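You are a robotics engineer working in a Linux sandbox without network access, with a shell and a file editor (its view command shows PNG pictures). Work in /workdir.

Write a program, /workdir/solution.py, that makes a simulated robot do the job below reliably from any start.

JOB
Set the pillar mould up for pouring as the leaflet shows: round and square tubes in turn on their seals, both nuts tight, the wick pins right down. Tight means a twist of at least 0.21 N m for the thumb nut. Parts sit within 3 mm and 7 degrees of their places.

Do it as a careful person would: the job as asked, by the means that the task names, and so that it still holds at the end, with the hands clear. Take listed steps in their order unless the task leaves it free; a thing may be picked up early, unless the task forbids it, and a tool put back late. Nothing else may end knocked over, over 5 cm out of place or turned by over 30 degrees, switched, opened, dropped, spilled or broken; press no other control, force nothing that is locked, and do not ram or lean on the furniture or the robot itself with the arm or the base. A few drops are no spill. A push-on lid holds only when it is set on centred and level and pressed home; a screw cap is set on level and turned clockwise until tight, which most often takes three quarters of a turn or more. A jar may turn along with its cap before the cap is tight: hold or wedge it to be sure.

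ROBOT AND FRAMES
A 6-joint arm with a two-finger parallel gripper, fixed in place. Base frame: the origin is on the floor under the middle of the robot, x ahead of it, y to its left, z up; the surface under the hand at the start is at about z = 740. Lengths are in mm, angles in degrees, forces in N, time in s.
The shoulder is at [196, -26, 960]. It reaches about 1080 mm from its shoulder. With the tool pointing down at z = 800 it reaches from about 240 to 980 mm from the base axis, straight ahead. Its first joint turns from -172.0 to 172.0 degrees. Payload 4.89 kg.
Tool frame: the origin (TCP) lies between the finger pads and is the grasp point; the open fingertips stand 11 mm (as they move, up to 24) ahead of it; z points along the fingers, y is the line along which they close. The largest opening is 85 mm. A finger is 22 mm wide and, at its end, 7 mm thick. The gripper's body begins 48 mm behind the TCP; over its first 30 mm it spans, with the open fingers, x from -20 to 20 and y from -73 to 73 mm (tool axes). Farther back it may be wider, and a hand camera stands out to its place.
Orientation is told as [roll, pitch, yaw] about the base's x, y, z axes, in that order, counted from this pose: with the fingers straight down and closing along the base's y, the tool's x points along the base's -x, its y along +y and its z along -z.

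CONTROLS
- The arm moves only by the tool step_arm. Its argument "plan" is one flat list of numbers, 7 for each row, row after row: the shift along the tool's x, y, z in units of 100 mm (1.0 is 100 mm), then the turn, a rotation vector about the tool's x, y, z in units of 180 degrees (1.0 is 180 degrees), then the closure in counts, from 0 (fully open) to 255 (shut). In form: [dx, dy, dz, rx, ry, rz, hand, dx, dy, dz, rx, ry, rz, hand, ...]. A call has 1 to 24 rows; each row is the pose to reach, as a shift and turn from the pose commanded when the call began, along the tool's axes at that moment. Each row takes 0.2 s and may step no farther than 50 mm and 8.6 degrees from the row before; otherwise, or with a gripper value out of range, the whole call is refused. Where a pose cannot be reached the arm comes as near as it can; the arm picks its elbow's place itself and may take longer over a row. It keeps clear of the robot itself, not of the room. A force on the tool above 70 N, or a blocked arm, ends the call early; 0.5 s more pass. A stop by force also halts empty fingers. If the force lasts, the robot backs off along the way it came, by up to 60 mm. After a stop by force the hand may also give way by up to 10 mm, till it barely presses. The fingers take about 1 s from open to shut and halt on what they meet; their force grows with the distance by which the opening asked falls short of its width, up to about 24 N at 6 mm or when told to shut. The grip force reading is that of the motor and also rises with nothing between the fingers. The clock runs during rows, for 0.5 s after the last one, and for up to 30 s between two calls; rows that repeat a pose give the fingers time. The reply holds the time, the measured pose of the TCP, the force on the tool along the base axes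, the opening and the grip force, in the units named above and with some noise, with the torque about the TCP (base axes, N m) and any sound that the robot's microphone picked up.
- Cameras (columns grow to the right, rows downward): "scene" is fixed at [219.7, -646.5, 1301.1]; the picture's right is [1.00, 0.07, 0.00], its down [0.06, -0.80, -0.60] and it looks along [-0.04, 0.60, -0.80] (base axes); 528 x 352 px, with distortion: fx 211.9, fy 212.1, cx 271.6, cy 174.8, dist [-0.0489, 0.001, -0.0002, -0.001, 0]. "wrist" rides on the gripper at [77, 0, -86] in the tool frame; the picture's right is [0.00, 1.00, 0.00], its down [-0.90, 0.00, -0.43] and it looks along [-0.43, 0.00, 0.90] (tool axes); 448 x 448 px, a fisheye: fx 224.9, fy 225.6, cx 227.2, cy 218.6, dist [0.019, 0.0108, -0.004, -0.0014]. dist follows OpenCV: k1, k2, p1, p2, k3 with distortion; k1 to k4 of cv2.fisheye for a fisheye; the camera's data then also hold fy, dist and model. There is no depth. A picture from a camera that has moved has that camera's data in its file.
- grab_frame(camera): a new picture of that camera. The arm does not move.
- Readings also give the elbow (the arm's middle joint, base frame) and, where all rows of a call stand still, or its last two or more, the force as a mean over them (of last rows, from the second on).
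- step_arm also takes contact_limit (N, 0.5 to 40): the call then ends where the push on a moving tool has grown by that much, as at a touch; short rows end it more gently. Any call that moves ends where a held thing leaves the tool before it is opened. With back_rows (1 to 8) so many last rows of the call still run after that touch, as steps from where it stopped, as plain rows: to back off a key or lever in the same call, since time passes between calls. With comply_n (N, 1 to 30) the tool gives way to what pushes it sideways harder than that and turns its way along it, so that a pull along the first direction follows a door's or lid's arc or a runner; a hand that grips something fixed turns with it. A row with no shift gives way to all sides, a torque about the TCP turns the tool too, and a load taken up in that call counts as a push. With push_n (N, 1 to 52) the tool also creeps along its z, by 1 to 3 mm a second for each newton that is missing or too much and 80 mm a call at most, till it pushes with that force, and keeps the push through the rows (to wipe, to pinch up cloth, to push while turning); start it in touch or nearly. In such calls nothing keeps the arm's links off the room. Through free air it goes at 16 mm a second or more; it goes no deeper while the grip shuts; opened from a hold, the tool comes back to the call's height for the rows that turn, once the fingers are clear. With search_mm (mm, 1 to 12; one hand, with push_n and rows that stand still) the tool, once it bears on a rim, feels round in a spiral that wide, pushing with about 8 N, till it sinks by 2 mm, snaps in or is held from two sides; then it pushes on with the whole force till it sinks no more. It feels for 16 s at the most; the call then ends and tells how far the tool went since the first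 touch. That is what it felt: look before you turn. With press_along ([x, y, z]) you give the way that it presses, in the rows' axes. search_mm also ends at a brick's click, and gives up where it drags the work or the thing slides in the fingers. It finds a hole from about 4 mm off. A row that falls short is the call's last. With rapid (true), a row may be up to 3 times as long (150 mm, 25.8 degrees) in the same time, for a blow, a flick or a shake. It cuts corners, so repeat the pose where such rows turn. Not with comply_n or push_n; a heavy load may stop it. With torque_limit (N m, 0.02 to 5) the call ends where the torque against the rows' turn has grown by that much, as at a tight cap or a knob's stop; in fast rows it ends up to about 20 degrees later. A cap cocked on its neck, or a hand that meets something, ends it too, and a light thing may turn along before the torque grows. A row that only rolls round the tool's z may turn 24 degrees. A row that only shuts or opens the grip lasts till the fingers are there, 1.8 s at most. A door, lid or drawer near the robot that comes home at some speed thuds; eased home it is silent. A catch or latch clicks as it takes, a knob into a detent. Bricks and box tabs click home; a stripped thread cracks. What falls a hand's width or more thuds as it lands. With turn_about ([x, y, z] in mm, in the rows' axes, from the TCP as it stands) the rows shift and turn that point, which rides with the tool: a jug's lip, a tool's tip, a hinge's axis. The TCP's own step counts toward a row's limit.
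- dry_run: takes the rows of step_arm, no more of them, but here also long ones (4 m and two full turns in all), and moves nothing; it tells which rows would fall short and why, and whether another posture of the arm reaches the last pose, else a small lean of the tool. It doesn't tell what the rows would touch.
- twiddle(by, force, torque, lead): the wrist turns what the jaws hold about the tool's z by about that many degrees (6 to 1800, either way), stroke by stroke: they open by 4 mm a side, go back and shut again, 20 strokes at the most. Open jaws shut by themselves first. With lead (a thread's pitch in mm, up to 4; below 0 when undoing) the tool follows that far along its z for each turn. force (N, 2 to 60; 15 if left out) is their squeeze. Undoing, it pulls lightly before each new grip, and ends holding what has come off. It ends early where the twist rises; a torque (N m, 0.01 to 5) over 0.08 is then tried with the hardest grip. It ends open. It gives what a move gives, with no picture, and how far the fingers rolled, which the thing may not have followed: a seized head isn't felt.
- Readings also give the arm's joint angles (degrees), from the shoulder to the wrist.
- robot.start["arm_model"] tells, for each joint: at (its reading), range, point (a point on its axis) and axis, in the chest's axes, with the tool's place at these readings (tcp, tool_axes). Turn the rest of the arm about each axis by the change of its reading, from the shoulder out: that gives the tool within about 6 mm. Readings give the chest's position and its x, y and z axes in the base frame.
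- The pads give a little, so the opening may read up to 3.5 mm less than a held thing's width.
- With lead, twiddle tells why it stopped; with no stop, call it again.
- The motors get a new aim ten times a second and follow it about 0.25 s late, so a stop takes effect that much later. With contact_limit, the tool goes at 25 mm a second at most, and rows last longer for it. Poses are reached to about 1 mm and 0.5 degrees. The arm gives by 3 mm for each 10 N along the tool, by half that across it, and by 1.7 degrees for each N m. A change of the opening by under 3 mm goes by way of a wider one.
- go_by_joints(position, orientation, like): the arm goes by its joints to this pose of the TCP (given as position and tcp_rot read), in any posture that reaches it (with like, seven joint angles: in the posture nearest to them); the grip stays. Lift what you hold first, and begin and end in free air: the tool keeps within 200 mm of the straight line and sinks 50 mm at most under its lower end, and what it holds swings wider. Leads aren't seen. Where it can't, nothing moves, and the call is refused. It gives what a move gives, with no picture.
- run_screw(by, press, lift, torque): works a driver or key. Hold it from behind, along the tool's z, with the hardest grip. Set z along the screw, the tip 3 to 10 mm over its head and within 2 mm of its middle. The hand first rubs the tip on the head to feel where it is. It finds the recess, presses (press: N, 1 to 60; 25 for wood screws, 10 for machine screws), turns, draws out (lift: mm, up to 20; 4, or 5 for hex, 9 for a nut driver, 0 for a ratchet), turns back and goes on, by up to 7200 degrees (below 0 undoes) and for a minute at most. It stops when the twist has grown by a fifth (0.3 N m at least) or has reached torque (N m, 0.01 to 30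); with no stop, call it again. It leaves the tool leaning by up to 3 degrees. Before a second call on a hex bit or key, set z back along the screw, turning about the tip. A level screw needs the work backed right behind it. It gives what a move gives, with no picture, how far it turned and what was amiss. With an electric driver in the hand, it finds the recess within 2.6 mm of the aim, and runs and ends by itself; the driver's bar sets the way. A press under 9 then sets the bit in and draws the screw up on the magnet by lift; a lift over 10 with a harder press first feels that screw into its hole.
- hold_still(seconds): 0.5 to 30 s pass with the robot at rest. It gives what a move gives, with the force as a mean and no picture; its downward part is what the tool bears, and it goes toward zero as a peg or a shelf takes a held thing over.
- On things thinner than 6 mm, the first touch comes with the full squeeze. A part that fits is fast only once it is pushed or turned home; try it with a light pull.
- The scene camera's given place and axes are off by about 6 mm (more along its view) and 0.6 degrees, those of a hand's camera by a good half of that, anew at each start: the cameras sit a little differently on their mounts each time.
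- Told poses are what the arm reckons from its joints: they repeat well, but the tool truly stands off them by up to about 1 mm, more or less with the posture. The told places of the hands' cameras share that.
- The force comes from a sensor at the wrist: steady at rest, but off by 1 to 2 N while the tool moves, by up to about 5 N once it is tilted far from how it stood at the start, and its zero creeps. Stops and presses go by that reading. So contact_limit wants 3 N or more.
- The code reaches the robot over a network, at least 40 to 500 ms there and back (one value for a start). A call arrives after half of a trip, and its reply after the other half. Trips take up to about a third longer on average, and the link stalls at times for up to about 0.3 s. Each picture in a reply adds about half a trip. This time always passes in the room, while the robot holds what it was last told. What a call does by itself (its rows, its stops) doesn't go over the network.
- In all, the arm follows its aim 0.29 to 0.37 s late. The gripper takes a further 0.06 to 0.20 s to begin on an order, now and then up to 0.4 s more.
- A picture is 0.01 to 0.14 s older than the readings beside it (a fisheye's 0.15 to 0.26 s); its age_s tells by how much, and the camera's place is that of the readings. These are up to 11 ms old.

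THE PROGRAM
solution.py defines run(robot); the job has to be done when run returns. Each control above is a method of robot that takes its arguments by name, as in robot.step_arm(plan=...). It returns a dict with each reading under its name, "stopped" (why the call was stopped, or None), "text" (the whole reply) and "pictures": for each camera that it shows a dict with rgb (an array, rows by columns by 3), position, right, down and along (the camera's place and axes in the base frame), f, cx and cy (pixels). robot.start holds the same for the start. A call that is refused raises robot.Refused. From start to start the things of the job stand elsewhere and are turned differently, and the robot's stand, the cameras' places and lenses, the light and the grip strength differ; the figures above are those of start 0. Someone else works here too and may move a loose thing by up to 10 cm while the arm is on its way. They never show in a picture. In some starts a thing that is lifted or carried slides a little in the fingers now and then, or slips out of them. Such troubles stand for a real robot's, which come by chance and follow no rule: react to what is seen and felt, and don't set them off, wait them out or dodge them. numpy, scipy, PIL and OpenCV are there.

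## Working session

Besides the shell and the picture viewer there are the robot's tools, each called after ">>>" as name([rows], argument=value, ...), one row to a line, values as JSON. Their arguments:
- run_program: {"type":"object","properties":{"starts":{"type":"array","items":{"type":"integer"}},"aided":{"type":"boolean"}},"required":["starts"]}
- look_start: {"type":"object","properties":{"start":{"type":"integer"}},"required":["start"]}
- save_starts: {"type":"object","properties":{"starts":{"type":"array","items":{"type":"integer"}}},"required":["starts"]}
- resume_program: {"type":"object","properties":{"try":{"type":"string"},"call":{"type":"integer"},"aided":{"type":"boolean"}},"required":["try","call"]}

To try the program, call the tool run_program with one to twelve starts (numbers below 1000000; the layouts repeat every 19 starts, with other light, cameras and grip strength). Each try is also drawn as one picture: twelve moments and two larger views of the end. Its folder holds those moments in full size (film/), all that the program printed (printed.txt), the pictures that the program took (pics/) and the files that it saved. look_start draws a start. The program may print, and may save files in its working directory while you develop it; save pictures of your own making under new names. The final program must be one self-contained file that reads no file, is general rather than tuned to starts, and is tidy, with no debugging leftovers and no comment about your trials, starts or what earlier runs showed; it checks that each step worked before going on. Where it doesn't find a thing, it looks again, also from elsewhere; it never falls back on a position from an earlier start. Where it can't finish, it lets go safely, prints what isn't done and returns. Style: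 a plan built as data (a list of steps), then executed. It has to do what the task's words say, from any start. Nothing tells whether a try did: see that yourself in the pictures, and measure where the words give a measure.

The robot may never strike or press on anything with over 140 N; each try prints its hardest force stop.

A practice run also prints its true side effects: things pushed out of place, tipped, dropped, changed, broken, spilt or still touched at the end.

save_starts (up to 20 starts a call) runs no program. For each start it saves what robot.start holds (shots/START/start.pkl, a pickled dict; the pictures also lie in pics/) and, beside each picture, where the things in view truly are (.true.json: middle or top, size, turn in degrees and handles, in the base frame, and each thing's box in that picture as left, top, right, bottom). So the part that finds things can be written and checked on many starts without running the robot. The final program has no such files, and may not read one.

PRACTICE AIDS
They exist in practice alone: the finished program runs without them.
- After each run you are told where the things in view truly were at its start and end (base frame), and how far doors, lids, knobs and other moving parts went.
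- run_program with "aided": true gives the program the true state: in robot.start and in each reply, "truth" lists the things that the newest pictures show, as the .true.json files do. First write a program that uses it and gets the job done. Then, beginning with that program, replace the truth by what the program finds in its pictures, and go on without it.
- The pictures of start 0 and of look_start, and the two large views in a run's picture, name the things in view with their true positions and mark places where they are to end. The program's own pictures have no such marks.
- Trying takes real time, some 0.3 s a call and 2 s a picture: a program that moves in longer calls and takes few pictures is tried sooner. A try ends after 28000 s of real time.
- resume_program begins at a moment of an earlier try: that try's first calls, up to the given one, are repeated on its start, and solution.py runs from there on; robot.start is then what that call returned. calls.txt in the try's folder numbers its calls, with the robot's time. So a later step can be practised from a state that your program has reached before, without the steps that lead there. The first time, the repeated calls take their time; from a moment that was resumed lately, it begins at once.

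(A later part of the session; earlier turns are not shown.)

```bash
cd /workdir && cat src/d_finding.py src/e_fallen.py src/f_arm.py; sed -n 280,296p src/j_job.py
```

```text
# ---------------------------------------------------------------- finding things

@dataclass
class Pattern:
    """Pairs of points on a level plane: a thing's shade is strong at the first of each and weak at the second."""
    height: float
    strong: np.ndarray
    weak: np.ndarray
    turn_step: float = 15
    cell: float = 2.5
    thicken: int = 1


def dots(loop, count):
    return along_loop(loop, length(np.roll(loop, 1, axis=0) - loop).sum() / (count + 0.01))[0]


def ringed(section, height, strong, weak, count=16):
    return Pattern(height, dots(section(strong, 0), count), dots(section(weak, 0), count))


def striped(height, half_length, weak):
    sides = list(itertools.product(np.linspace(-half_length, half_length, 9), (-weak, weak)))
    ends = [-half_length, half_length] * 3
    strong = [(x, 0, 0) for x, _ in sides] + [(x, 0, 0) for x in ends]
    weak = [(x, y, 0) for x, y in sides] + [(x + np.sign(x) * 1.5 * weak, 0, 0) for x in ends]
    return Pattern(height, np.array(strong), np.array(weak), turn_step=4, cell=4)


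def pocket_dots(half):
    return np.vstack([dots(square(half, 0), 12) + [x, 0, 0] for x in POCKETS])


PATTERNS = {
    BASE: Pattern(17, pocket_dots(25.5), pocket_dots(11), turn_step=3, cell=3, thicken=3),
    RACK: striped(25, 98, 42),
    BAR: striped(10, 158, 20),
    ROUND_SEAL: ringed(square, 10, 19, 32),
    SQUARE_SEAL: ringed(square, 10, 19, 32),
    NUT: ringed(circle, 12, 11, 21),
    ROUND_TUBE: ringed(circle, 65, 15, 21),
    SQUARE_TUBE: ringed(square, 65, 15, 21),
}


def spot(view, kind, around, radius, count):
    """Rough poses of things on the table that may be of a kind, the likeliest first."""
    pattern = PATTERNS[kind]
    margin = int(max(length(pattern.weak).max(), length(pattern.strong).max()) / pattern.cell) + 2
    size = 2 * int(radius / pattern.cell) + 1
    axis = (np.arange(size + 2 * margin) - size // 2 - margin) * pattern.cell
    plane = np.stack(np.meshgrid(around[0] + axis, around[1] + axis, TABLE + pattern.height), -1)[:, :, 0]
    pixels = view.project(plane)
    shade = cv2.dilate(sample(view.shades[kind.shade], pixels), np.ones((pattern.thicken,) * 2)) / 0.15
    usable = view.within(pixels) & (sample(view.clear_of_hand, pixels) > 0.5) & (unit(view.eye - plane)[..., 2] > 0.5)

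    def at(image, offset):
        return image[offset[1]:offset[1] + size, offset[0]:offset[0] + size]

    yaws = np.arange(0, kind.symmetry or 1, pattern.turn_step)
    scores = np.zeros((len(yaws), size, size), np.float32)
    for score, yaw in zip(scores, yaws):
        strong, weak = (margin + np.rint(place(turn(z=yaw), points) / pattern.cell).astype(int)
                        for points in (pattern.strong, pattern.weak))
        for a, b in zip(strong, weak):
            score += np.clip(at(shade, a) - at(shade, b), -1, 1) * (at(usable, a) & at(usable, b))
    scores = ndimage.gaussian_filter(scores / len(pattern.weak), (0.5, 0.7, 0.7), mode=("wrap", "nearest", "nearest"))
    best = scores.max(axis=0)
    poses = []
    while len(poses) < count and best.max() > 0.5:
        row, column = np.unravel_index(best.argmax(), best.shape)
        poses.append(on_table(*plane[row + margin, column + margin, :2], yaws[scores[:, row, column].argmax()]))
        cv2.circle(best, (int(column), int(row)), int(32 / pattern.cell), 0, -1)
    return poses


def looks_right(view, thing):
    """Tells nuts and tubes from other things of their size and shade, by their dark insides."""
    ring = PATTERNS[thing.kind].strong
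    points = np.array([ring, 0.6 * ring, 0.15 * ring]) + thing.kind.height * UP
    colours = sample(view.rgb, view.project(place(thing.pose, points)))
    if thing.kind is NUT:
        return colours[2, :, 0].min() < 0.62 * np.median(colours[0, :, 0])
    if thing.kind.shade == "metal":
        tint = np.ptp(ndimage.uniform_filter1d(colours, 3, axis=1, mode="wrap"), axis=2)
        return np.percentile(tint, 90) < 0.042 and np.percentile(colours, 85) < 0.58
    return True


def detect(view, kinds, around, radius, others):
    """The things of some kinds that stand upright on the table."""
    found = []
    for kind in kinds:
        long = kind.symmetry == 180
        for pose in spot(view, kind, around, radius, 2 if long else 14):
            match = fit_level(view, [Thing(kind, pose)], *((16, 4) if long else (7, 15)), others)
            thing = Thing(kind, match.pose)
            if match.quality > (0.8 if long else 0.66) and match.seen > 0.7 and looks_right(view, thing):
                whole = fit_level(view, [thing], 1, 0, others, metal=True)
                if whole.quality > 0.48:
                    found.append((match.quality + whole.quality, thing))
    things = []
    for _, thing in sorted(found, key=lambda pair: -pair[0]):
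        if not any(same_place(thing, other) for other in things):
            things.append(thing)
    return things


def same_place(a, b):
    if a.kind is b.kind and a.kind.symmetry == 180:
        return True
    return a.kind.shade == b.kind.shade and length(a.middle - b.middle) < (45 if a.kind.shade == "metal" else 25)


def leaning_pin(view, pose):
    """A fit for a pin, which leans a little in its hole."""
    return fit([view], [Thing(PIN, pose)], pose @ shift(z=17), (0, 0, 0, 4, 4, 0))


def seal_cluster(pictures):
    """Roughly where red and blue things lie near each other on the table, or None."""
    axis = np.arange(-1100, 1100, 8.0)
    plane = np.stack(np.meshgrid(axis, axis, TABLE + 10), -1)[:, :, 0]
    heat = np.zeros(plane.shape[:2])
    for picture in pictures.values():
        rays = place(inverse(camera_pose(picture)), plane)
        angle = np.minimum(np.arctan2(length(rays[..., :2]), rays[..., 2]), 1.5)
        radius = angle if picture.get("model") == "fisheye" else np.tan(angle)
        pixels = unit(rays[..., :2]) * radius[..., None] * picture["f"] + [picture["cx"], picture["cy"]]
        colours = cv2.split(cv2.remap(balanced(picture["rgb"]), np.float32(pixels), None, cv2.INTER_LINEAR))
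        red, blue = (ndimage.gaussian_filter(1.0 * (SHADES[name](*colours) > 0.22), 12) for name in ("red", "blue"))
        heat += np.sqrt(red * blue) * (length(plane[..., :2]) > 300)
    return plane.reshape(-1, 3)[heat.argmax()] if heat.max() > 0.003 else None


def calibrate(views, base, mount):
    """The base's pose and the camera's mount that make the pocket walls agree in all the views."""
    def unpack(amounts):
        return base @ shift(*amounts[:2]) @ turn(z=amounts[2]), mount @ shift(*amounts[3:6]) @ turn(*amounts[6:])

    def errors(amounts):
        pose, trial = unpack(amounts)
        misses = [amounts[3:6] / 10, amounts[6:]]
        for view, points, pixels, normals in sightings:
            view.remount(trial)
            misses.append(((view.project(place(pose, points)) - pixels) * normals).sum(axis=1))
        return np.concatenate(misses)

    amounts = np.zeros(9)
    for width in (3.0, 2.0, 1.3):
        sightings = []
        for view in views:
            pose, trial = unpack(amounts)
            view.remount(trial)
            if not amounts.any():
                pose = fit([view], [Thing(BASE, pose)], pose, (10, 10, 6, 0, 0, 2)).pose
            edges = Edges(view, [Thing(BASE, pose)], steepest=45)
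            offsets, match = Scan([edges], 5).nearest(np.zeros(len(edges.points)), width)
            pixels = edges.pixels + offsets[:, None] * edges.normals
            good = match > 0.4
            sightings.append((view, place(inverse(pose), edges.points[good]), pixels[good], edges.normals[good]))
        amounts = least_squares(errors, amounts, loss="soft_l1", f_scale=0.3, max_nfev=15).x
    return unpack(amounts)


# ---------------------------------------------------------------- finding what has fallen

class EdgeMap:
    """A view's edges in one shade, sorted by the way they face, for trying out very many poses."""
    WAYS = 16

    def __init__(self, view, shade):
        image = view.shades[shade]
        fall = -np.dstack([ndimage.gaussian_filter(image, 0.8, order=order) for order in ((0, 1), (1, 0))])
        slope, pixels = length(fall), np.indices(image.shape)[::-1].transpose(1, 2, 0)
        crest = (slope >= sample(slope, pixels + unit(fall))) & (slope >= sample(slope, pixels - unit(fall)))
        marks = np.tanh(slope / SHARP) * (crest & (slope > 0.3 * SHARP) & view.within(pixels)) * view.clear_of_hand
        facing = np.moveaxis(unit(fall) @ circle(1, 0, self.WAYS)[:, :2].T, 2, 0)
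        layers = marks * ((np.abs(facing) if shade == "metal" else facing) > 0.9)
        self.layers = np.float32([cv2.dilate(layer, np.ones((3, 3))) for layer in layers])

    def at(self, pixels, normals):
        ways = np.rint(np.arctan2(normals[..., 1], normals[..., 0]) * self.WAYS / 2 / np.pi).astype(int)
        columns, rows = np.moveaxis(np.clip(np.rint(pixels), 0, min(self.layers.shape[1:]) - 1).astype(int), -1, 0)
        return self.layers[ways, rows, columns]


def likely_poses(views, kind, tilts, around, heights):
    """Poses of a thing near a point, on the table or above it, that several views agree on; the likeliest first."""
    maps = {(view, shade): EdgeMap(view, shade) for view in views for shade in {kind.shade, "dark"}}
    offsets = lattice(np.arange(-39, 40, 3), np.arange(-39, 40, 3), heights)
    step = np.clip(900 / np.ptp(kind.solids[0].corners, axis=0).max() // 1, 3, 30)
    hits = []
    for tilt, cell in itertools.product(tilts, around[:2] + 80 * lattice(range(-2, 3), range(-2, 3))):
        for yaw in np.arange(0, 360 if tilt % 180 else kind.symmetry or 1, step):
            thing, scores = Thing(kind, on_table(*cell, yaw) @ kind.resting(tilt)), np.zeros((len(views), len(offsets)))
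            for score, view in zip(scores, views):
                edges = Edges(view, [thing], None, metal=True)
                moves = view.project(thing.middle + offsets) - view.project(thing.middle)
                for shade in set(edges.shades):
                    rows = np.flatnonzero(edges.shades == shade)[::2]
                    found = maps[view, shade].at(edges.pixels[rows] + moves[:, None], edges.normals[rows])
                    score += found.sum(axis=1) * 2 / edges.total
            scores = np.sort(scores, axis=0)[-2:].mean(axis=0) + 0.3 * scores.min(axis=0)
            hits.append((scores.max(), shift(*offsets[scores.argmax()]) @ thing.pose))
    return [pose for _, pose in sorted(hits, key=lambda hit: -hit[0])]


def with_shaft(views, head):
    """The pose of a pin whose head is at a point, going by the lines that lead away from it."""
    yaws, tilts = np.radians(lattice(np.arange(0, 360, 1.5), np.arange(1.5, 100, 1.5))).T
    axes = np.c_[np.cos(yaws) * np.sin(tilts), np.sin(yaws) * np.sin(tilts), np.cos(tilts)]
    axes = axes[head[2] - 95 * axes[:, 2] > TABLE - 4]
    points, score = head - np.arange(16, 90, 4)[:, None, None] * axes, 0
    for view, lines in views.items():
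        sides = view.project(points + np.multiply.outer([-1.6, 1.6], unit(np.cross(points - view.eye, axes))))
        score = score + lines.at(sides, sides[0] - sides[1]).min(axis=0).mean(axis=0)
    axis = axes[score.argmax()]
    return shift(*head) @ turn(z=bearing(axis)) @ turn(y=angle_between(axis, UP)) @ shift(z=-95.6)


def has_room(thing, others):
    return all(other.distance(thing.skin) > -5 and thing.distance(other.skin) > -11 and not same_place(thing, other)
               for other in others)


def levelled(thing):
    """The thing with its y axis level, as fingers that close along a level line will turn it."""
    pose = min((thing.pose @ turn(z=angle) for angle in thing.kind.turns(1)), key=lambda pose: abs(pose[2, 1]))
    frame = shift(*thing.middle) @ turn(z=bearing(pose[:3, 1]))
    return Thing(thing.kind, motion_in(frame, [0, 0, 0, 0, 90 - angle_between(pose[:3, 1], UP), 0]) @ pose)


def find_fallen(views, kind, around, others, ledges):
    """The thing of a kind that lies near a point, any way up, low down or on a ledge of some height, or None."""
    if kind is PIN:
        lines = {view: EdgeMap(view, "metal") for view in views}
        heads = []
        for pose in likely_poses(views, PIN, (65,), around, np.arange(-36, 85, 5)):
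            if not any(same_place(Thing(PIN, pose), other) for other in others + heads):
                heads.append(Thing(PIN, pose))
        heads = [Thing(PIN, fit(views, [head], shift(*head.middle), (3, 3, 6, 0, 0, 0), others).pose) for head in heads[:12]]
        poses = [with_shaft(lines, head.middle) for head in heads]
    else:
        poses = likely_poses(views, kind, (0, *kind.tumbles), around, [*range(0, 37, 6), *ledges])
    found = []
    for pose in itertools.islice((pose for pose in poses if has_room(Thing(kind, pose), others)), 25):
        pieces = [Thing(kind, pose)] + [Thing(SHAFT, pose)] * (kind is PIN)
        frame = shift(*pieces[0].middle)
        accounts = [(0.0, (3, 3, 5, 3, 3, 3) if kind in (PIN, BAR) else (4, 4, 6, 16, 16, 10))]
        if kind is not PIN and pieces[0].skin[:, 2].min() < TABLE + 7:
            accounts.append((0.1, (5, 5, 0, 0, 0, 12)))
        for bonus, spans in accounts:
            down = shift(z=TABLE - pieces[0].skin[:, 2].min()) if bonus else np.eye(4)
            match = fit(views, [Thing(piece.kind, down @ pose) for piece in pieces], frame, spans, others, metal=True)
            thing = Thing(kind, match.pose)
            if kind is PIN:
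                match.quality = min(match.quality, fit(views, [thing], frame, (0.5, 0.5, 0, 0, 0, 0), others).quality)
            if match.seen > 0.4 and has_room(thing, others) and thing.skin[:, 2].min() > TABLE - 5:
                found.append((match.quality + bonus, thing))
    score, thing = max(found, key=lambda pair: pair[0], default=(0, None))
    return levelled(thing) if score > 0.8 else None


# ---------------------------------------------------------------- the arm

class Setback(Exception):
    """A step didn't go as it should."""


def posture(position, ahead):
    """The tool's pose with the last joint at zero, and how much farther the arm could stretch."""
    wrist = position - 242 * ahead - [60, 0, 960]
    swing = np.arctan2(wrist[1], wrist[0]) - np.arcsin(134 / max(length(wrist[:2]), 135))
    outward, sideways = np.array([np.cos(swing), np.sin(swing), 0]), np.array([-np.sin(swing), np.cos(swing), 0])
    x = unit(np.cross(sideways, ahead))
    pose = shift(*position)
    pose[:3, :3] = np.c_[x, np.cross(ahead, x), ahead]
    return pose, 806 - length(wrist + 100 * x - 134 * sideways - 10 * outward)


def spare_reach(pose):
    return posture(pose[:3, 3], pose[:3, 2])[1]


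def wrist_roll(pose):
    """The angle of the last joint."""
    return bearing((inverse(posture(pose[:3, 3], pose[:3, 2])[0]) @ pose)[:3, 0])


def wrist_joints(pose):
    """The middles of the wrist's two knuckles and of the forearm's end."""
    knuckles = place(posture(pose[:3, 3], pose[:3, 2])[0], [[0, 0, -242], [100, 0, -242]])
    return np.vstack([knuckles, knuckles[1] + 134 * unit(np.cross(knuckles[0], UP))])


def rotation_vector(pose):
    return Rotation.from_matrix(pose[:3, :3]).as_rotvec(degrees=True)


def path(start, goal, stride):
    """Poses on a straight line, along which the last joint stays within its range."""
    rolls = wrist_roll(start), wrist_roll(goal)
    count = max(1, int(np.ceil(length(goal[:3, 3] - start[:3, 3]) / stride)))
    while True:
        poses = []
        for share in np.arange(1, count + 1) / count:
            ahead, position = (start + share * (goal - start))[:3, 2:].T
            poses.append(posture(position, unit(ahead))[0] @ turn(z=np.interp(share, (0, 1), rolls)))
        sharpest = max(length(rotation_vector(inverse(a) @ b)) for a, b in zip([start] + poses, poses))
        if sharpest < 8.4:
            return poses
        count = max(count + 1, int(count * sharpest / 8.4))


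class Arm:
    """Moves the tool to poses in the base frame. The aim is the pose that the robot was last told."""
    ROLL_LIMIT = 165

    def __init__(self, robot):
        self.robot = robot
        self.reply = robot.start
        self.aim = self.pose
        self.aim_known = False
        self.opening = self.gap

    @property
    def pose(self):
        roll, pitch, yaw = self.reply["tcp_rot"]
        return shift(*self.reply["position"]) @ turn(z=yaw) @ turn(y=pitch) @ turn(x=roll) @ turn(y=180)

    @property
    def gap(self):
        return self.reply["finger_gap"]

    def follow(self, poses, **options):
        """Goes through the poses, one a row. Tells whether it got to the end."""
        closure = np.clip(round((85.2 - self.opening) / 0.3325), 0, 255)
        for first in range(0, len(poses), 24):
            batch = poses[first:first + 24]
            steps = [inverse(self.aim) @ pose for pose in batch]
            rows = [[*step[:3, 3] / 100, *rotation_vector(step) / 180, closure] for step in steps]
            self.reply = self.robot.step_arm(plan=np.ravel(rows).tolist(), **options)
            self.aim = batch[-1]
            short = length(self.pose[:3, 3] - self.aim[:3, 3]) > (6 if self.aim_known else 15)
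            if self.reply["stopped"] or "push_n" in options or short:
                self.aim, self.aim_known = self.pose, False
                return False
        return True

    def trace(self, poses):
        if not self.follow(poses):
            raise Setback(self.reply["stopped"] or "the arm fell short of its goal")

    def move(self, goal, stride=45, settle=False):
        self.trace(path(self.aim, goal, stride) + [goal] * settle)

    def feel_to(self, goal, stride, force):
        """Moves till it touches something. Tells whether the way was free."""
        return self.follow(path(self.aim, goal, stride), contact_limit=force)

    def rise(self, by, **options):
        self.move(shift(z=by) @ self.aim, **options)

    def roll(self, by, stride=24, sink=0.0, **options):
        count = max(1, int(np.ceil(abs(by) / stride)))
        return self.follow([self.aim @ shift(z=sink * k / count) @ turn(z=by * k / count)
                            for k in range(1, count + 1)], **options)

    def press_down(self, force, way=(), **options):
        downward = (-UP @ self.aim[:3, :3]).tolist()
        self.follow([self.aim] * 3 + list(way), push_n=force, press_along=downward, **options)

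    def screw(self, torque, pitch):
        """Turns what is between the fingers clockwise. Tells whether the twist rose to the torque."""
        self.reply = self.robot.twiddle(by=1200, force=24, torque=torque, lead=pitch)
        self.aim, self.aim_known, self.opening = self.pose, False, self.gap
        return "rose to the torque" in self.reply["text"]

    def set_fingers(self, opening):
        self.opening = opening
        self.follow([self.aim])

    def fix_aim(self):
        """After a stop the aim is known only roughly; telling it anew, in free air, makes it exact."""
        if not self.aim_known:
            angles = Rotation.from_matrix((self.aim @ turn(y=180))[:3, :3]).as_euler("xyz", degrees=True)
            self.reply = self.robot.go_by_joints(position=self.aim[:3, 3].tolist(), orientation=angles.tolist(),
                                                 like=self.reply["joint angles"])
            self.aim_known = True


        raise Setback(f"no {kind.name} is to be seen where the hand can take it")

    def confirm(self, thing):
        """The pose of a thing that should be between the open fingers."""
        kind, view = thing.kind, self.look()
        in_rack = kind is PIN and not thing.fallen
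        match = leaning_pin(view, thing.pose) if in_rack else fit_level(view, [thing], 6, 8, metal=True)
        if 180 in kind.tumbles and not thing.lying:
            flipped = fit_level(view, [thing.end_for_end], 6, 8)
            if flipped.quality > max(match.quality + 0.05, 0.7):
                self.loose.append(Thing(kind, flipped.pose))
                raise Setback(f"the {kind.name} lies the other way up")
        if match.quality > 0.45 and length(Thing(kind, match.pose).middle - thing.middle) < (7 if in_rack else 4):
            return match.pose
        if thing.fallen:
            self.strayed.append(thing)
            self.failed.append(self.arm.pose)
```

```bash
cd /workdir && cat src/g_grasp.py; python3 dev/build.py final; awk 'length>120{print FILENAME": "FNR": "length}' src/[a-y]_*.py; python3 -m pyflakes solution.py 2>&1 | head; ls runs/027_start6 runs/027_start6/film
```

```text
# ---------------------------------------------------------------- choosing how to hold and carry things

TRAVEL_HEIGHT = 135     # over the table; all that stands on it is lower
CARRY_HEIGHT = 42       # the small things on the table that don't belong to the job are lower
CARRY_MARGIN = 13       # over the parts, since a held thing may slide down in the fingers
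LEANS = (0, 10, -10, 20, -20, 30, -30, 38, -38, 46, -46, 54, -54, 60, -60)


@dataclass
class Grasp:
    thing: Thing
    pose: np.ndarray
    opening: int
    merit: float


def slant(tool, thing):
    """The angle between the hand's axis and the thing's; 0 for a grasp from its top."""
    return angle_between(-tool[:3, 2], thing.pose[:3, 2])


def clearance(pose, gap, obstacles):
    """The room that the hand and the wrist have, to some points and to the table."""
    hand, joints = gripper(gap), wrist_joints(pose)
    near = place(inverse(pose), obstacles[length(obstacles - pose[:3, 3]) < 250])
    rooms = [place(pose, solid.corners)[:, 2].min() - TABLE - 4 for solid in hand.solids[2:] + hand.others]
    rooms += [solid.distance(near).min() for solid in hand.solids + hand.others if len(near)]
    rooms += [min(joint[2] - TABLE - 20, length(obstacles - joint).min()) - 62 for joint in joints]
    return min(rooms)


def way_down(pose, gap, obstacles):
    """The least room that the hand has as it comes down to a pose; 0 or less if it can't get there."""
    least = np.inf if workable(pose, 45) else 0
    for lift in range(0, TRAVEL_HEIGHT, 9):
        if least > 0:
            least = min(least, clearance(shift(z=lift) @ pose, gap, obstacles))
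    return least


def aloft(pose):
    """The pose above this one at which the empty hand can travel, drawn in if out of reach."""
    return within_reach(shift(z=TABLE + TRAVEL_HEIGHT - place(pose, gripper(20).skin)[:, 2].min()) @ pose)


def within_reach(pose):
    while spare_reach(pose) < 0:
        pose = shift(*-2 * unit(pose[:2, 3])) @ pose
    return pose


def workable(pose, lift):
    """Whether the arm can take the pose and rise from it."""
    return (min(spare_reach(pose), spare_reach(shift(z=lift) @ pose)) > 0
            and abs(wrist_roll(pose)) < Arm.ROLL_LIMIT and length(wrist_joints(pose)[0, :2]) > 330)


def off_table(pose, gap):
    """The tool's pose, raised if the fingertips would touch the table."""
    lowest = place(pose, gripper(round(gap)).solids[0].corners)[:, 2].min()
    return shift(z=max(0, TABLE + 1.5 - lowest)) @ pose


def grasp_pose(thing, yaw, lean):
    """The fingers close along a level line, and the hand leans about that line."""
    kind = thing.kind
    pads = place(thing.pose, [0, 0, min(kind.tips + 11, kind.height - 7) if thing.lying else kind.tips + 11])
    level = shift(*pads) @ turn(z=bearing(thing.pose[:3, 1]) - 90 + yaw)
    return off_table(level @ turn(y=180 + lean) @ shift(z=11 - fingertip(kind.width)), kind.width)


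def alike(a, b):
    return apart(a, b) < 15 and length(rotation_vector(inverse(a) @ b)) < 35


def best_grasp(thing, obstacles, hand, failed=()):
    """The grasp with room for the hand that comes most nearly from the thing's top, or None."""
    options = []
    for taken in [thing] + [thing.end_for_end] * (thing.lying and thing.kind.shade == "metal"):
        for yaw, lean in itertools.product((0, 180) if thing.lying else thing.kind.turns(15), LEANS):
            pose = grasp_pose(taken, yaw, lean)
            camera_outward = unit(pose[:2, 3]) @ pose[:2, 0]
            cost = 0.3 * slant(pose, taken) + 0.01 * abs(wrist_roll(pose) - wrist_roll(hand))
            failures = sum(alike(pose, other) for other in failed)
            cost += 4 * max(camera_outward, 0) + 20 * failures
            options += [Grasp(taken, pose, round(thing.kind.width + spare), -cost - extra)
                        for spare, extra in ((16, 0), (8, 3)) if failures < 2]
    best = None
    for grasp in sorted(options, key=lambda grasp: -grasp.merit):
        if best and grasp.merit <= best.merit:
            break
        room = way_down(grasp.pose, grasp.opening, obstacles)
        grasp.merit += min(room - 8, 0)
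        if room > 1 and (not best or grasp.merit > best.merit):
            best = grasp
    return best


def pinches(thing, obstacles):
    """Holds that are good enough to slide a hemmed-in thing, round a piece of it or shut on its top; best first."""
    skin, yaws = thing.skin, range(0, 360, 15)
    top = skin[:, 2].max() - TABLE + fingertip(0)
    holds = [Grasp(thing, hand_down(*thing.middle[:2], yaw, top), 0, -20) for yaw in yaws]
    for point, yaw in itertools.product(np.unique(np.round(skin[:, :2] / 12), axis=0) * 12, yaws):
        local, off_middle = place(inverse(on_table(*point, yaw)), skin), length(point - thing.middle[:2])
        strip = local[np.abs(local[:, 0]) < 14]
        if off_middle < 100 and np.abs(local[:, 0]).min() < 5 and np.ptp(strip[:, 1]) < 77:
            _, aside, height = (strip.min(axis=0) + strip.max(axis=0)) / 2
            pose = hand_down(*point, yaw, max(height - 8, 1) + fingertip(0)) @ shift(y=aside)
            opening = round(np.ptp(strip[:, 1]) + 8)
            holds.append(Grasp(thing, pose, opening, -opening / 10 - off_middle / 20))
    tip = shift(z=fingertip(0))
    holds += [Grasp(thing, shift(z=3.5) @ hold.pose @ motion_in(tip, [0, 0, 0, 0, lean, 0]), hold.opening,
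                    hold.merit - 2) for hold in holds for lean in (20, -20)]
    rooms = [(hold, way_down(hold.pose, hold.opening, obstacles)) for hold in holds]
    rooms.sort(key=lambda pair: -pair[0].merit - min(pair[1], 6))
    return [hold for hold, room in rooms if room > 0.5]


def can_slide(pinch, step, obstacles):
    """Whether a pinched thing and the hand can make a level step without running into anything."""
    least = min(pinch.thing.distance(obstacles) - 2, 2)
    return all(Thing(pinch.thing.kind, shift(*part) @ pinch.thing.pose).distance(obstacles) > least
               and clearance(shift(*part) @ pinch.pose, pinch.opening, obstacles) > 0
               for part in np.linspace(0 * step, step, int(length(step) / 5) + 2)[1:])


class Relief:
    """The heights at which the things on the table can be passed, with a margin all round."""
    CELL, SPAN = 2, 1300

    def __init__(self, obstacles):
        heights = np.full((2 * self.SPAN // self.CELL,) * 2, TABLE + CARRY_HEIGHT, np.float32)
        np.maximum.at(heights, self.cells(obstacles), obstacles[:, 2] + CARRY_MARGIN)
        self.heights = cv2.dilate(heights, cv2.getStructuringElement(cv2.MORPH_ELLIPSE, (9, 9)))

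    def cells(self, points):
        return tuple(((points[:, :2] + self.SPAN) // self.CELL).astype(int).T)

    def lift(self, points):
        """How far the points have to rise, or may sink, to pass just over everything."""
        return (self.heights[self.cells(points)] - points[:, 2]).max()


def low_route(start, goal, held, obstacles, base, stride=15):
    """A way for the held thing on which a fall would do least harm.

    It leads round tall things rather than over them, and behind the mould rather than by the table's edge."""
    relief, load = Relief(obstacles), np.vstack([held.skin, gripper(round(held.kind.width)).skin])
    load = load[load[:, 2] > -150]
    level = shift(z=start[2, 3] - goal[2, 3]) @ goal
    routes = []
    detours = [(0, 0)] + list(itertools.product((70, 120, 190), range(0, 360, 30)))
    for (distance, direction), turned in itertools.product(detours, (goal, start)):
        via = shift(*level[:3, 3] - turned[:3, 3] + place(turn(z=direction), [distance, 0, 0])) @ turned
        if not workable(via, 0) and not np.allclose(via, level):
            continue
        poses = [start] + path(start, via, stride) + path(via, level, stride)
        lifts = ndimage.maximum_filter1d([relief.lift(place(pose, load)) for pose in poses], 3)
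        poses = [shift(z=lift) @ pose for lift, pose in zip(lifts, poses)]
        drops = np.array([place(pose, held.skin)[:, 2].min() - TABLE for pose in poses])
        risks = np.interp([(inverse(base) @ pose)[1, 3] for pose in poses], (0, 50), (1, 2)) * drops ** 2
        routes.append((risks.sum() * (1 if min(map(spare_reach, poses)) > 0 else 100), poses))
    poses = [within_reach(pose) for pose in min(routes, key=lambda route: route[0])[1]]
    poses = [start, poses[0], *poses, poses[-1], goal]
    return [pose for a, b in zip(poses, poses[1:]) for pose in path(a, b, stride + 2)]


1625 lines
src/e_fallen.py: 77: 125
python3.13: No module named pyflakes
runs/027_start6:
calls.txt
film
film.png
log.txt
pics
printed.txt
solution.py
states.pkl
views.pkl

runs/027_start6/film:
00_0s.png
01_53s.png
02_166s.png
03_313s.png
04_520s.png
05_1016s.png
06_1271s.png
07_1798s.png
08_2213s.png
09_2729s.png
10_3768s.png
11_4140s.png
```

```bash
cd /workdir && tail -70 runs/027_start6/log.txt | cut -c1-170; cat dev/t.py dev/sv.py
```

```text
3241.7   v390 FALLEN wick pin None 11s
3266.3   v393 FALLEN wick pin None 12s
3294.7   v396 FALLEN wick pin None 12s
3319.8   v399 FALLEN wick pin None 12s
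3344.7   v402 FALLEN wick pin None 12s
3373.9   v405 FALLEN wick pin None 10s
3398.1   v408 FALLEN wick pin None 11s
3422.2   v411 FALLEN wick pin None 11s
3422.2 SETBACK no wick pin is to be seen where the hand can take it v413 0.57/0.77 [953.7, -69.1, 930.4]
3449.7   v414 mould 0 [ 0.   0.3  0.  -0. ] 0.90/0.28 
3449.7 STEP 28 fit the wick pins call 1128 real 4361
3454.9   v417 observe 0 0 0 0 0 0 1 0
3458.4   v418 observe 0 0 0 0 0 0 1 0
3461.8   v419 observe 0 0 0 0 0 0 1 0
3466.8   v420 observe 0 0 0 0 0 0 1 0
3473.4   v421 observe 0 0 0 0 0 0 1 0
3476.7   v422 observe 0 0 0 0 0 0 1 0
3480.1   v423 observe 0 0 0 0 0 0 1 0
3483.3   v424 observe 0 0 0 0 0 0 1 0
3487.8   v425 observe 0 0 0 0 0 0 1 0
3492.1   v426 observe 0 0 0 0 0 0 1 0
3495.3   v427 observe 0 0 0 0 0 0 1 0
3498.7   v428 observe 0 0 0 0 0 0 1 0
3502.6   v429 observe 0 0 0 0 0 0 1 0
3505.6   v430 observe 0 0 0 0 0 0 1 0
3508.6   v431 observe 0 0 0 0 0 0 1 0
3511.8   v432 observe 0 0 0 0 0 0 1 0
3523.3   v433 FALLEN wick pin None 10s
3546.8   v436 FALLEN wick pin None 9s
3570.0   v439 FALLEN wick pin None 10s
3595.5   v442 FALLEN wick pin None 11s
3619.8   v445 FALLEN wick pin None 10s
3644.3   v448 FALLEN wick pin None 10s
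3670.3   v451 FALLEN wick pin None 12s
3697.5   v454 FALLEN wick pin None 12s
3723.6   v457 FALLEN wick pin None 12s
3750.2   v460 FALLEN wick pin None 12s
3778.5   v463 FALLEN wick pin None 10s
3778.5 SETBACK no wick pin is to be seen where the hand can take it v465 0.55/0.78 [447.3, -808.8, 930.6]
3802.0   v466 mould 0 [ 0.  -0.4  0.   0. ] 0.89/0.28 
3802.0 STEP 28 fit the wick pins call 1236 real 4792
3807.2   v469 observe 0 0 0 0 0 0 1 0
3810.6   v470 observe 0 0 0 0 0 0 1 0
3814.2   v471 observe 0 0 0 0 0 0 1 0
3819.1   v472 observe 0 0 0 0 0 0 1 0
3825.8   v473 observe 0 0 0 0 0 0 1 0
3829.2   v474 observe 0 0 0 0 0 0 1 0
3832.2   v475 observe 0 0 0 0 0 0 1 0
3835.2   v476 observe 0 0 0 0 0 0 1 0
3839.7   v477 observe 0 0 0 0 0 0 1 0
3843.0   v478 observe 0 0 0 0 0 0 1 0
3846.2   v479 observe 0 0 0 0 0 0 1 0
3849.5   v480 observe 0 0 0 0 0 0 1 0
3852.4   v481 observe 0 0 0 0 0 0 1 0
3855.6   v482 observe 0 0 0 0 0 0 1 0
3858.6   v483 observe 0 0 0 0 0 0 1 0
3861.8   v484 observe 0 0 0 0 0 0 1 0
3873.4   v485 FALLEN wick pin None 10s
3897.3   v488 FALLEN wick pin None 10s
3920.8   v491 FALLEN wick pin None 10s
3946.2   v494 FALLEN wick pin None 10s
3969.1   v497 FALLEN wick pin None 10s
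3993.2   v500 FALLEN wick pin None 13s
4022.1   v503 FALLEN wick pin None 11s
4048.7   v506 FALLEN wick pin None 12s
4074.3   v509 FALLEN wick pin None 11s
4102.2   v512 FALLEN wick pin None 10s
4126.2   v515 FALLEN wick pin None 11s
4126.2 SETBACK no wick pin is to be seen where the hand can take it v517 0.34/0.73 [955.0, -69.0, 930.2]
4126.2 STEP 34 take the hand away call 1338 real 5195
import sys,glob,pickle,time
for f in sorted(glob.glob('/workdir/src/[a-y]_*.py')): exec(compile(open(f).read(),f,'exec'))
_c={}
def load(run):
    if run not in _c: _c[run]=pickle.load(open(glob.glob(f'/workdir/runs/{run}*/shots.pkl' if len(run)==3 else f'/workdir/runs/{run}/shots.pkl')[0],'rb'))
    return _c[run]
def campose(p):
    T=shift(*p['position']); T[:3,:3]=Rotation.from_matrix(np.c_[p['right'],p['down'],p['along']]).as_matrix(); return T
def toolpose(r):
    T=shift(*r['position']); T[:3,:3]=Rotation.from_euler('xyz',r['tcp_rot'],degrees=True).as_matrix()@np.diag([-1.,1,-1]); return T
_x=np.load('/workdir/dev/x1.npy'); M1=shift(*_x[9:12])@turn(*-_x[12:15])
def getview(run,name,mount=None,gap=None):
    s=load(run)[name]; st=int(run.split('start')[1]) if 'start' in run else 1
    d=pickle.load(open(f'/workdir/shots/{st}/start.pkl','rb'))
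    rel=inverse(campose(d['pictures']['wrist']))@toolpose(d)
    p=s['pictures']['wrist']
    if mount is None: mount=M1 if st==1 else np.eye(4)
    v=View(p,Thing(gripper(round(s.get('gap',85) if gap is None else gap)),campose(p)@rel),mount); v.raw=p['rgb']; v.truth=s.get('truth'); v.name=name
    return v
KN={'mould base':BASE,'round mould seal':ROUND_SEAL,'square mould seal':SQUARE_SEAL,'round mould tube':ROUND_TUBE,'square mould tube':SQUARE_TUBE,'clamp bar':BAR,'thumb nut':NUT,'wick pin':PIN,'pin holder':RACK}
def truth(T):
    return [Thing(KN[t['name']],on_table(*t['centre'][:2],t.get('yaw',0),t['foot_top_z'][0]-740)) for t in T if t['name'] in KN]
def draw(v,things,k=3,metal=False,hand=True,text=''):
    im=cv2.resize(np.uint8(np.clip(v.rgb[:,:,::-1],0,1.3)**.8*205),None,fx=k,fy=k,interpolation=cv2.INTER_CUBIC)
    if hand:
        m=cv2.resize(v.clear_of_hand,None,fx=k,fy=k)>.5
        im[cv2.morphologyEx(np.uint8(m),cv2.MORPH_GRADIENT,np.ones((2,2)))>0]=(255,255,0)
    for t in things:
        e=Edges(v,[t],[o for o in things if o is not t],metal)
        for p,n in zip(e.pixels,e.normals):
            q=(p+.5)*k-.5
            cv2.circle(im,tuple(np.int32(np.round(q*4))),4,(0,255,255) if t.kind is not NUT else (255,0,255),-1,cv2.LINE_AA,2)
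    cv2.putText(im,text,(5,25),0,.8,(0,0,255),2)
    return im
def sheet(ims,c=3,name='a'):
    ims=list(ims)
    while len(ims)%c and len(ims)>c: ims.append(ims[0]*0)
    cv2.imwrite(f'/workdir/v/{name}.png',np.vstack([np.hstack(ims[i:i+c]) for i in range(0,len(ims),c)]))
def xyw(T): return np.round([T[0,3],T[1,3],T[2,3]-740,bearing(T[:3,0])],2)
np.set_printoptions(suppress=True,linewidth=200,precision=2)
def recs(f):
    f=open(f,'rb')
    while True:
        try: yield pickle.load(f)
        except EOFError: return
KK={k.name:k for k in KN.values()}
def views(run):
    if run not in _c: _c[run]=list(recs(glob.glob(f'/workdir/runs/{run}'+('*' if len(run)==3 else '')+'/views.pkl')[0]))
    return _c[run]
class FakeArm: pass
def V(run,i):
    r=views(run)[i]; p=dict(r['pic']); p['rgb']=cv2.imdecode(p['rgb'],1)
    v=View(p,Thing(gripper(round(r['gap'])),r['hand']),r['mount']); v.truth=r['truth']; v.raw=p['rgb']; v.by=r['by']; s=r['state']
    b=Bench.__new__(Bench); b.arm=FakeArm(); b.arm.pose=b.arm.aim=r['hand']; b.arm.gap=r['gap']
    b.failed=[]; b.mount,b.base,b.emptied=s['mount'],s['base'],list(s['emptied'])
    b.fitted=[Seat(KK[n],*a) for n,*a in s['fitted'] if len(a)==3]
    b.loose=[Thing(KK[n],p) for n,p in s['loose']]; b.held=s['held'] and Thing(KK[s['held'][0]],s['held'][1]); v.b=b
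    return v
"""sv.py RUN scale i j k ... : logged views with the believed things drawn (prefix r = raw)"""
exec(open('/workdir/dev/t.py').read())
k=float(sys.argv[2]); ims=[]
for a in sys.argv[3:]:
    v=V(sys.argv[1],int(a.lstrip('r'))); b=v.b
    ims.append(draw(v,[] if a[0]=='r' or b.base is None else b.mould+b.loose+b.in_hand(),k,hand=False,text=a+' '+v.by)[:int(370*k)])
sheet(ims,max(1,int(1900//(448*k))))
```

View /workdir/runs/027_start6/film.png

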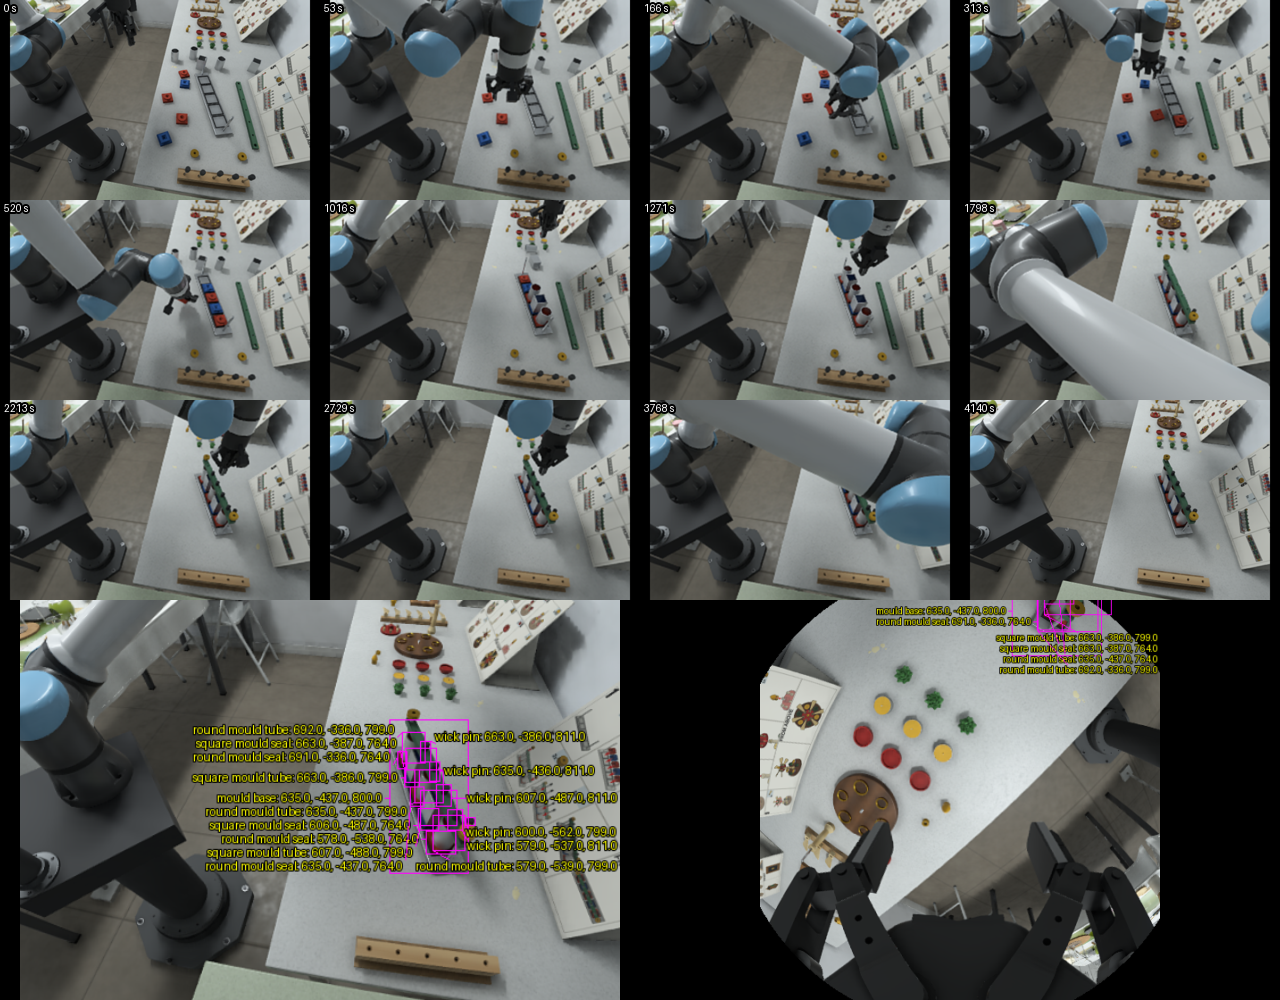

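```bash
cd /workdir && grep -n "STEP 2[4-8]\|DROP\|FALLEN wick\|SETBACK" runs/027_start6/log.txt | sed -n 1,60p | cut -c1-150
```

```text
15:  72.7 SETBACK let go v12 0.51/0.99 [549.9, -490.4, 810.4]
124: 601.8 SETBACK let go v68 0.88/0.99 [795.3, -350.4, 847.2]
147: 768.6 SETBACK let go v83 0.82/0.99 [760.5, -305.5, 847.2]
157: 839.0 SETBACK the hand met something on its way to the square tube v90 0.00/0.00 [965.7, -428.8, 816.9]
260:1302.7 SETBACK let go v141 0.89/0.53 [703.7, -514.5, 808.7]
282:1431.4 SETBACK let go v153 0.57/0.98 [711.6, -301.1, 902.0]
302:1505.0 STEP 24 fit the wick pins call 549 real 1829
309:1528.8 SETBACK let go v167 1.00/0.97 [602.0, -603.9, 895.8]
310:1543.1   v168 FALLEN wick pin (array([ 533.9, -626.5,  746.6]), 86, 'true-est [-0.2  0.2  1.5] tilt 87') 12s
312:1568.8 STEP 24 fit the wick pins call 573 real 1897
320:1595.0 SETBACK let go v175 0.99/0.97 [598.8, -576.4, 958.7]
323:1621.7   v178 FALLEN wick pin None 12s
324:1648.0   v181 FALLEN wick pin None 10s
325:1671.1   v184 FALLEN wick pin None 9s
327:1716.7   v187 FALLEN wick pin None 13s
329:1760.4   v190 FALLEN wick pin None 13s
331:1806.2   v193 FALLEN wick pin None 11s
333:1850.3   v196 FALLEN wick pin None 11s
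334:1875.5   v199 FALLEN wick pin None 9s
335:1898.8   v202 FALLEN wick pin None 11s
336:1922.8   v205 FALLEN wick pin None 10s
337:1946.5   v208 FALLEN wick pin None 12s
339:1974.7 STEP 24 fit the wick pins call 665 real 2539
351:2010.9 STEP 25 fit the wick pins call 681 real 2584
363:2049.3 STEP 26 fit the wick pins call 698 real 2628
375:2091.7 STEP 27 fit the wick pins call 716 real 2684
391:2138.3 STEP 28 fit the wick pins call 733 real 2738
408:2212.5   v246 FALLEN wick pin None 11s
409:2237.3   v249 FALLEN wick pin None 9s
410:2260.8   v252 FALLEN wick pin None 9s
411:2285.6   v255 FALLEN wick pin None 11s
412:2310.1   v258 FALLEN wick pin None 12s
413:2335.8   v261 FALLEN wick pin None 10s
414:2361.6   v264 FALLEN wick pin None 12s
415:2389.1   v267 FALLEN wick pin None 12s
416:2414.5   v270 FALLEN wick pin None 10s
417:2438.8   v273 FALLEN wick pin None 10s
418:2464.9   v276 FALLEN wick pin None 9s
419:2464.9 SETBACK no wick pin is to be seen where the hand can take it v278 0.12/0.17 [445.7, -808.4, 929.6]
421:2487.9 STEP 28 fit the wick pins call 842 real 3174
438:2559.0   v298 FALLEN wick pin None 12s
439:2584.9   v301 FALLEN wick pin None 11s
440:2609.2   v304 FALLEN wick pin None 10s
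441:2635.1   v307 FALLEN wick pin None 10s
442:2658.5   v310 FALLEN wick pin None 11s
443:2683.9   v313 FALLEN wick pin None 12s
444:2710.8   v316 FALLEN wick pin (array([ 638.5, -777.8,  804.4]), 78, '') 13s
445:2710.8 SETBACK no wick pin is to be seen where the hand can take it v318 0.61/0.65 [619.1, -699.5, 930.3]
447:2737.3 STEP 28 fit the wick pins call 924 real 3484
456:2795.1   v326 FALLEN wick pin None 12s
457:2820.7   v329 FALLEN wick pin None 12s
458:2846.3   v332 FALLEN wick pin None 11s
459:2872.6   v335 FALLEN wick pin None 12s
460:2897.6   v338 FALLEN wick pin None 12s
461:2923.0   v341 FALLEN wick pin None 10s
462:2948.9   v344 FALLEN wick pin None 11s
463:2973.1   v347 FALLEN wick pin None 11s
464:2998.0   v350 FALLEN wick pin None 11s
465:3023.0   v353 FALLEN wick pin None 11s
466:3047.9   v356 FALLEN wick pin None 12s
```

```bash
cd /workdir && python3 dev/sv.py 027_start6 1.4 r178 r179 r180
```

```text
(no output)
```

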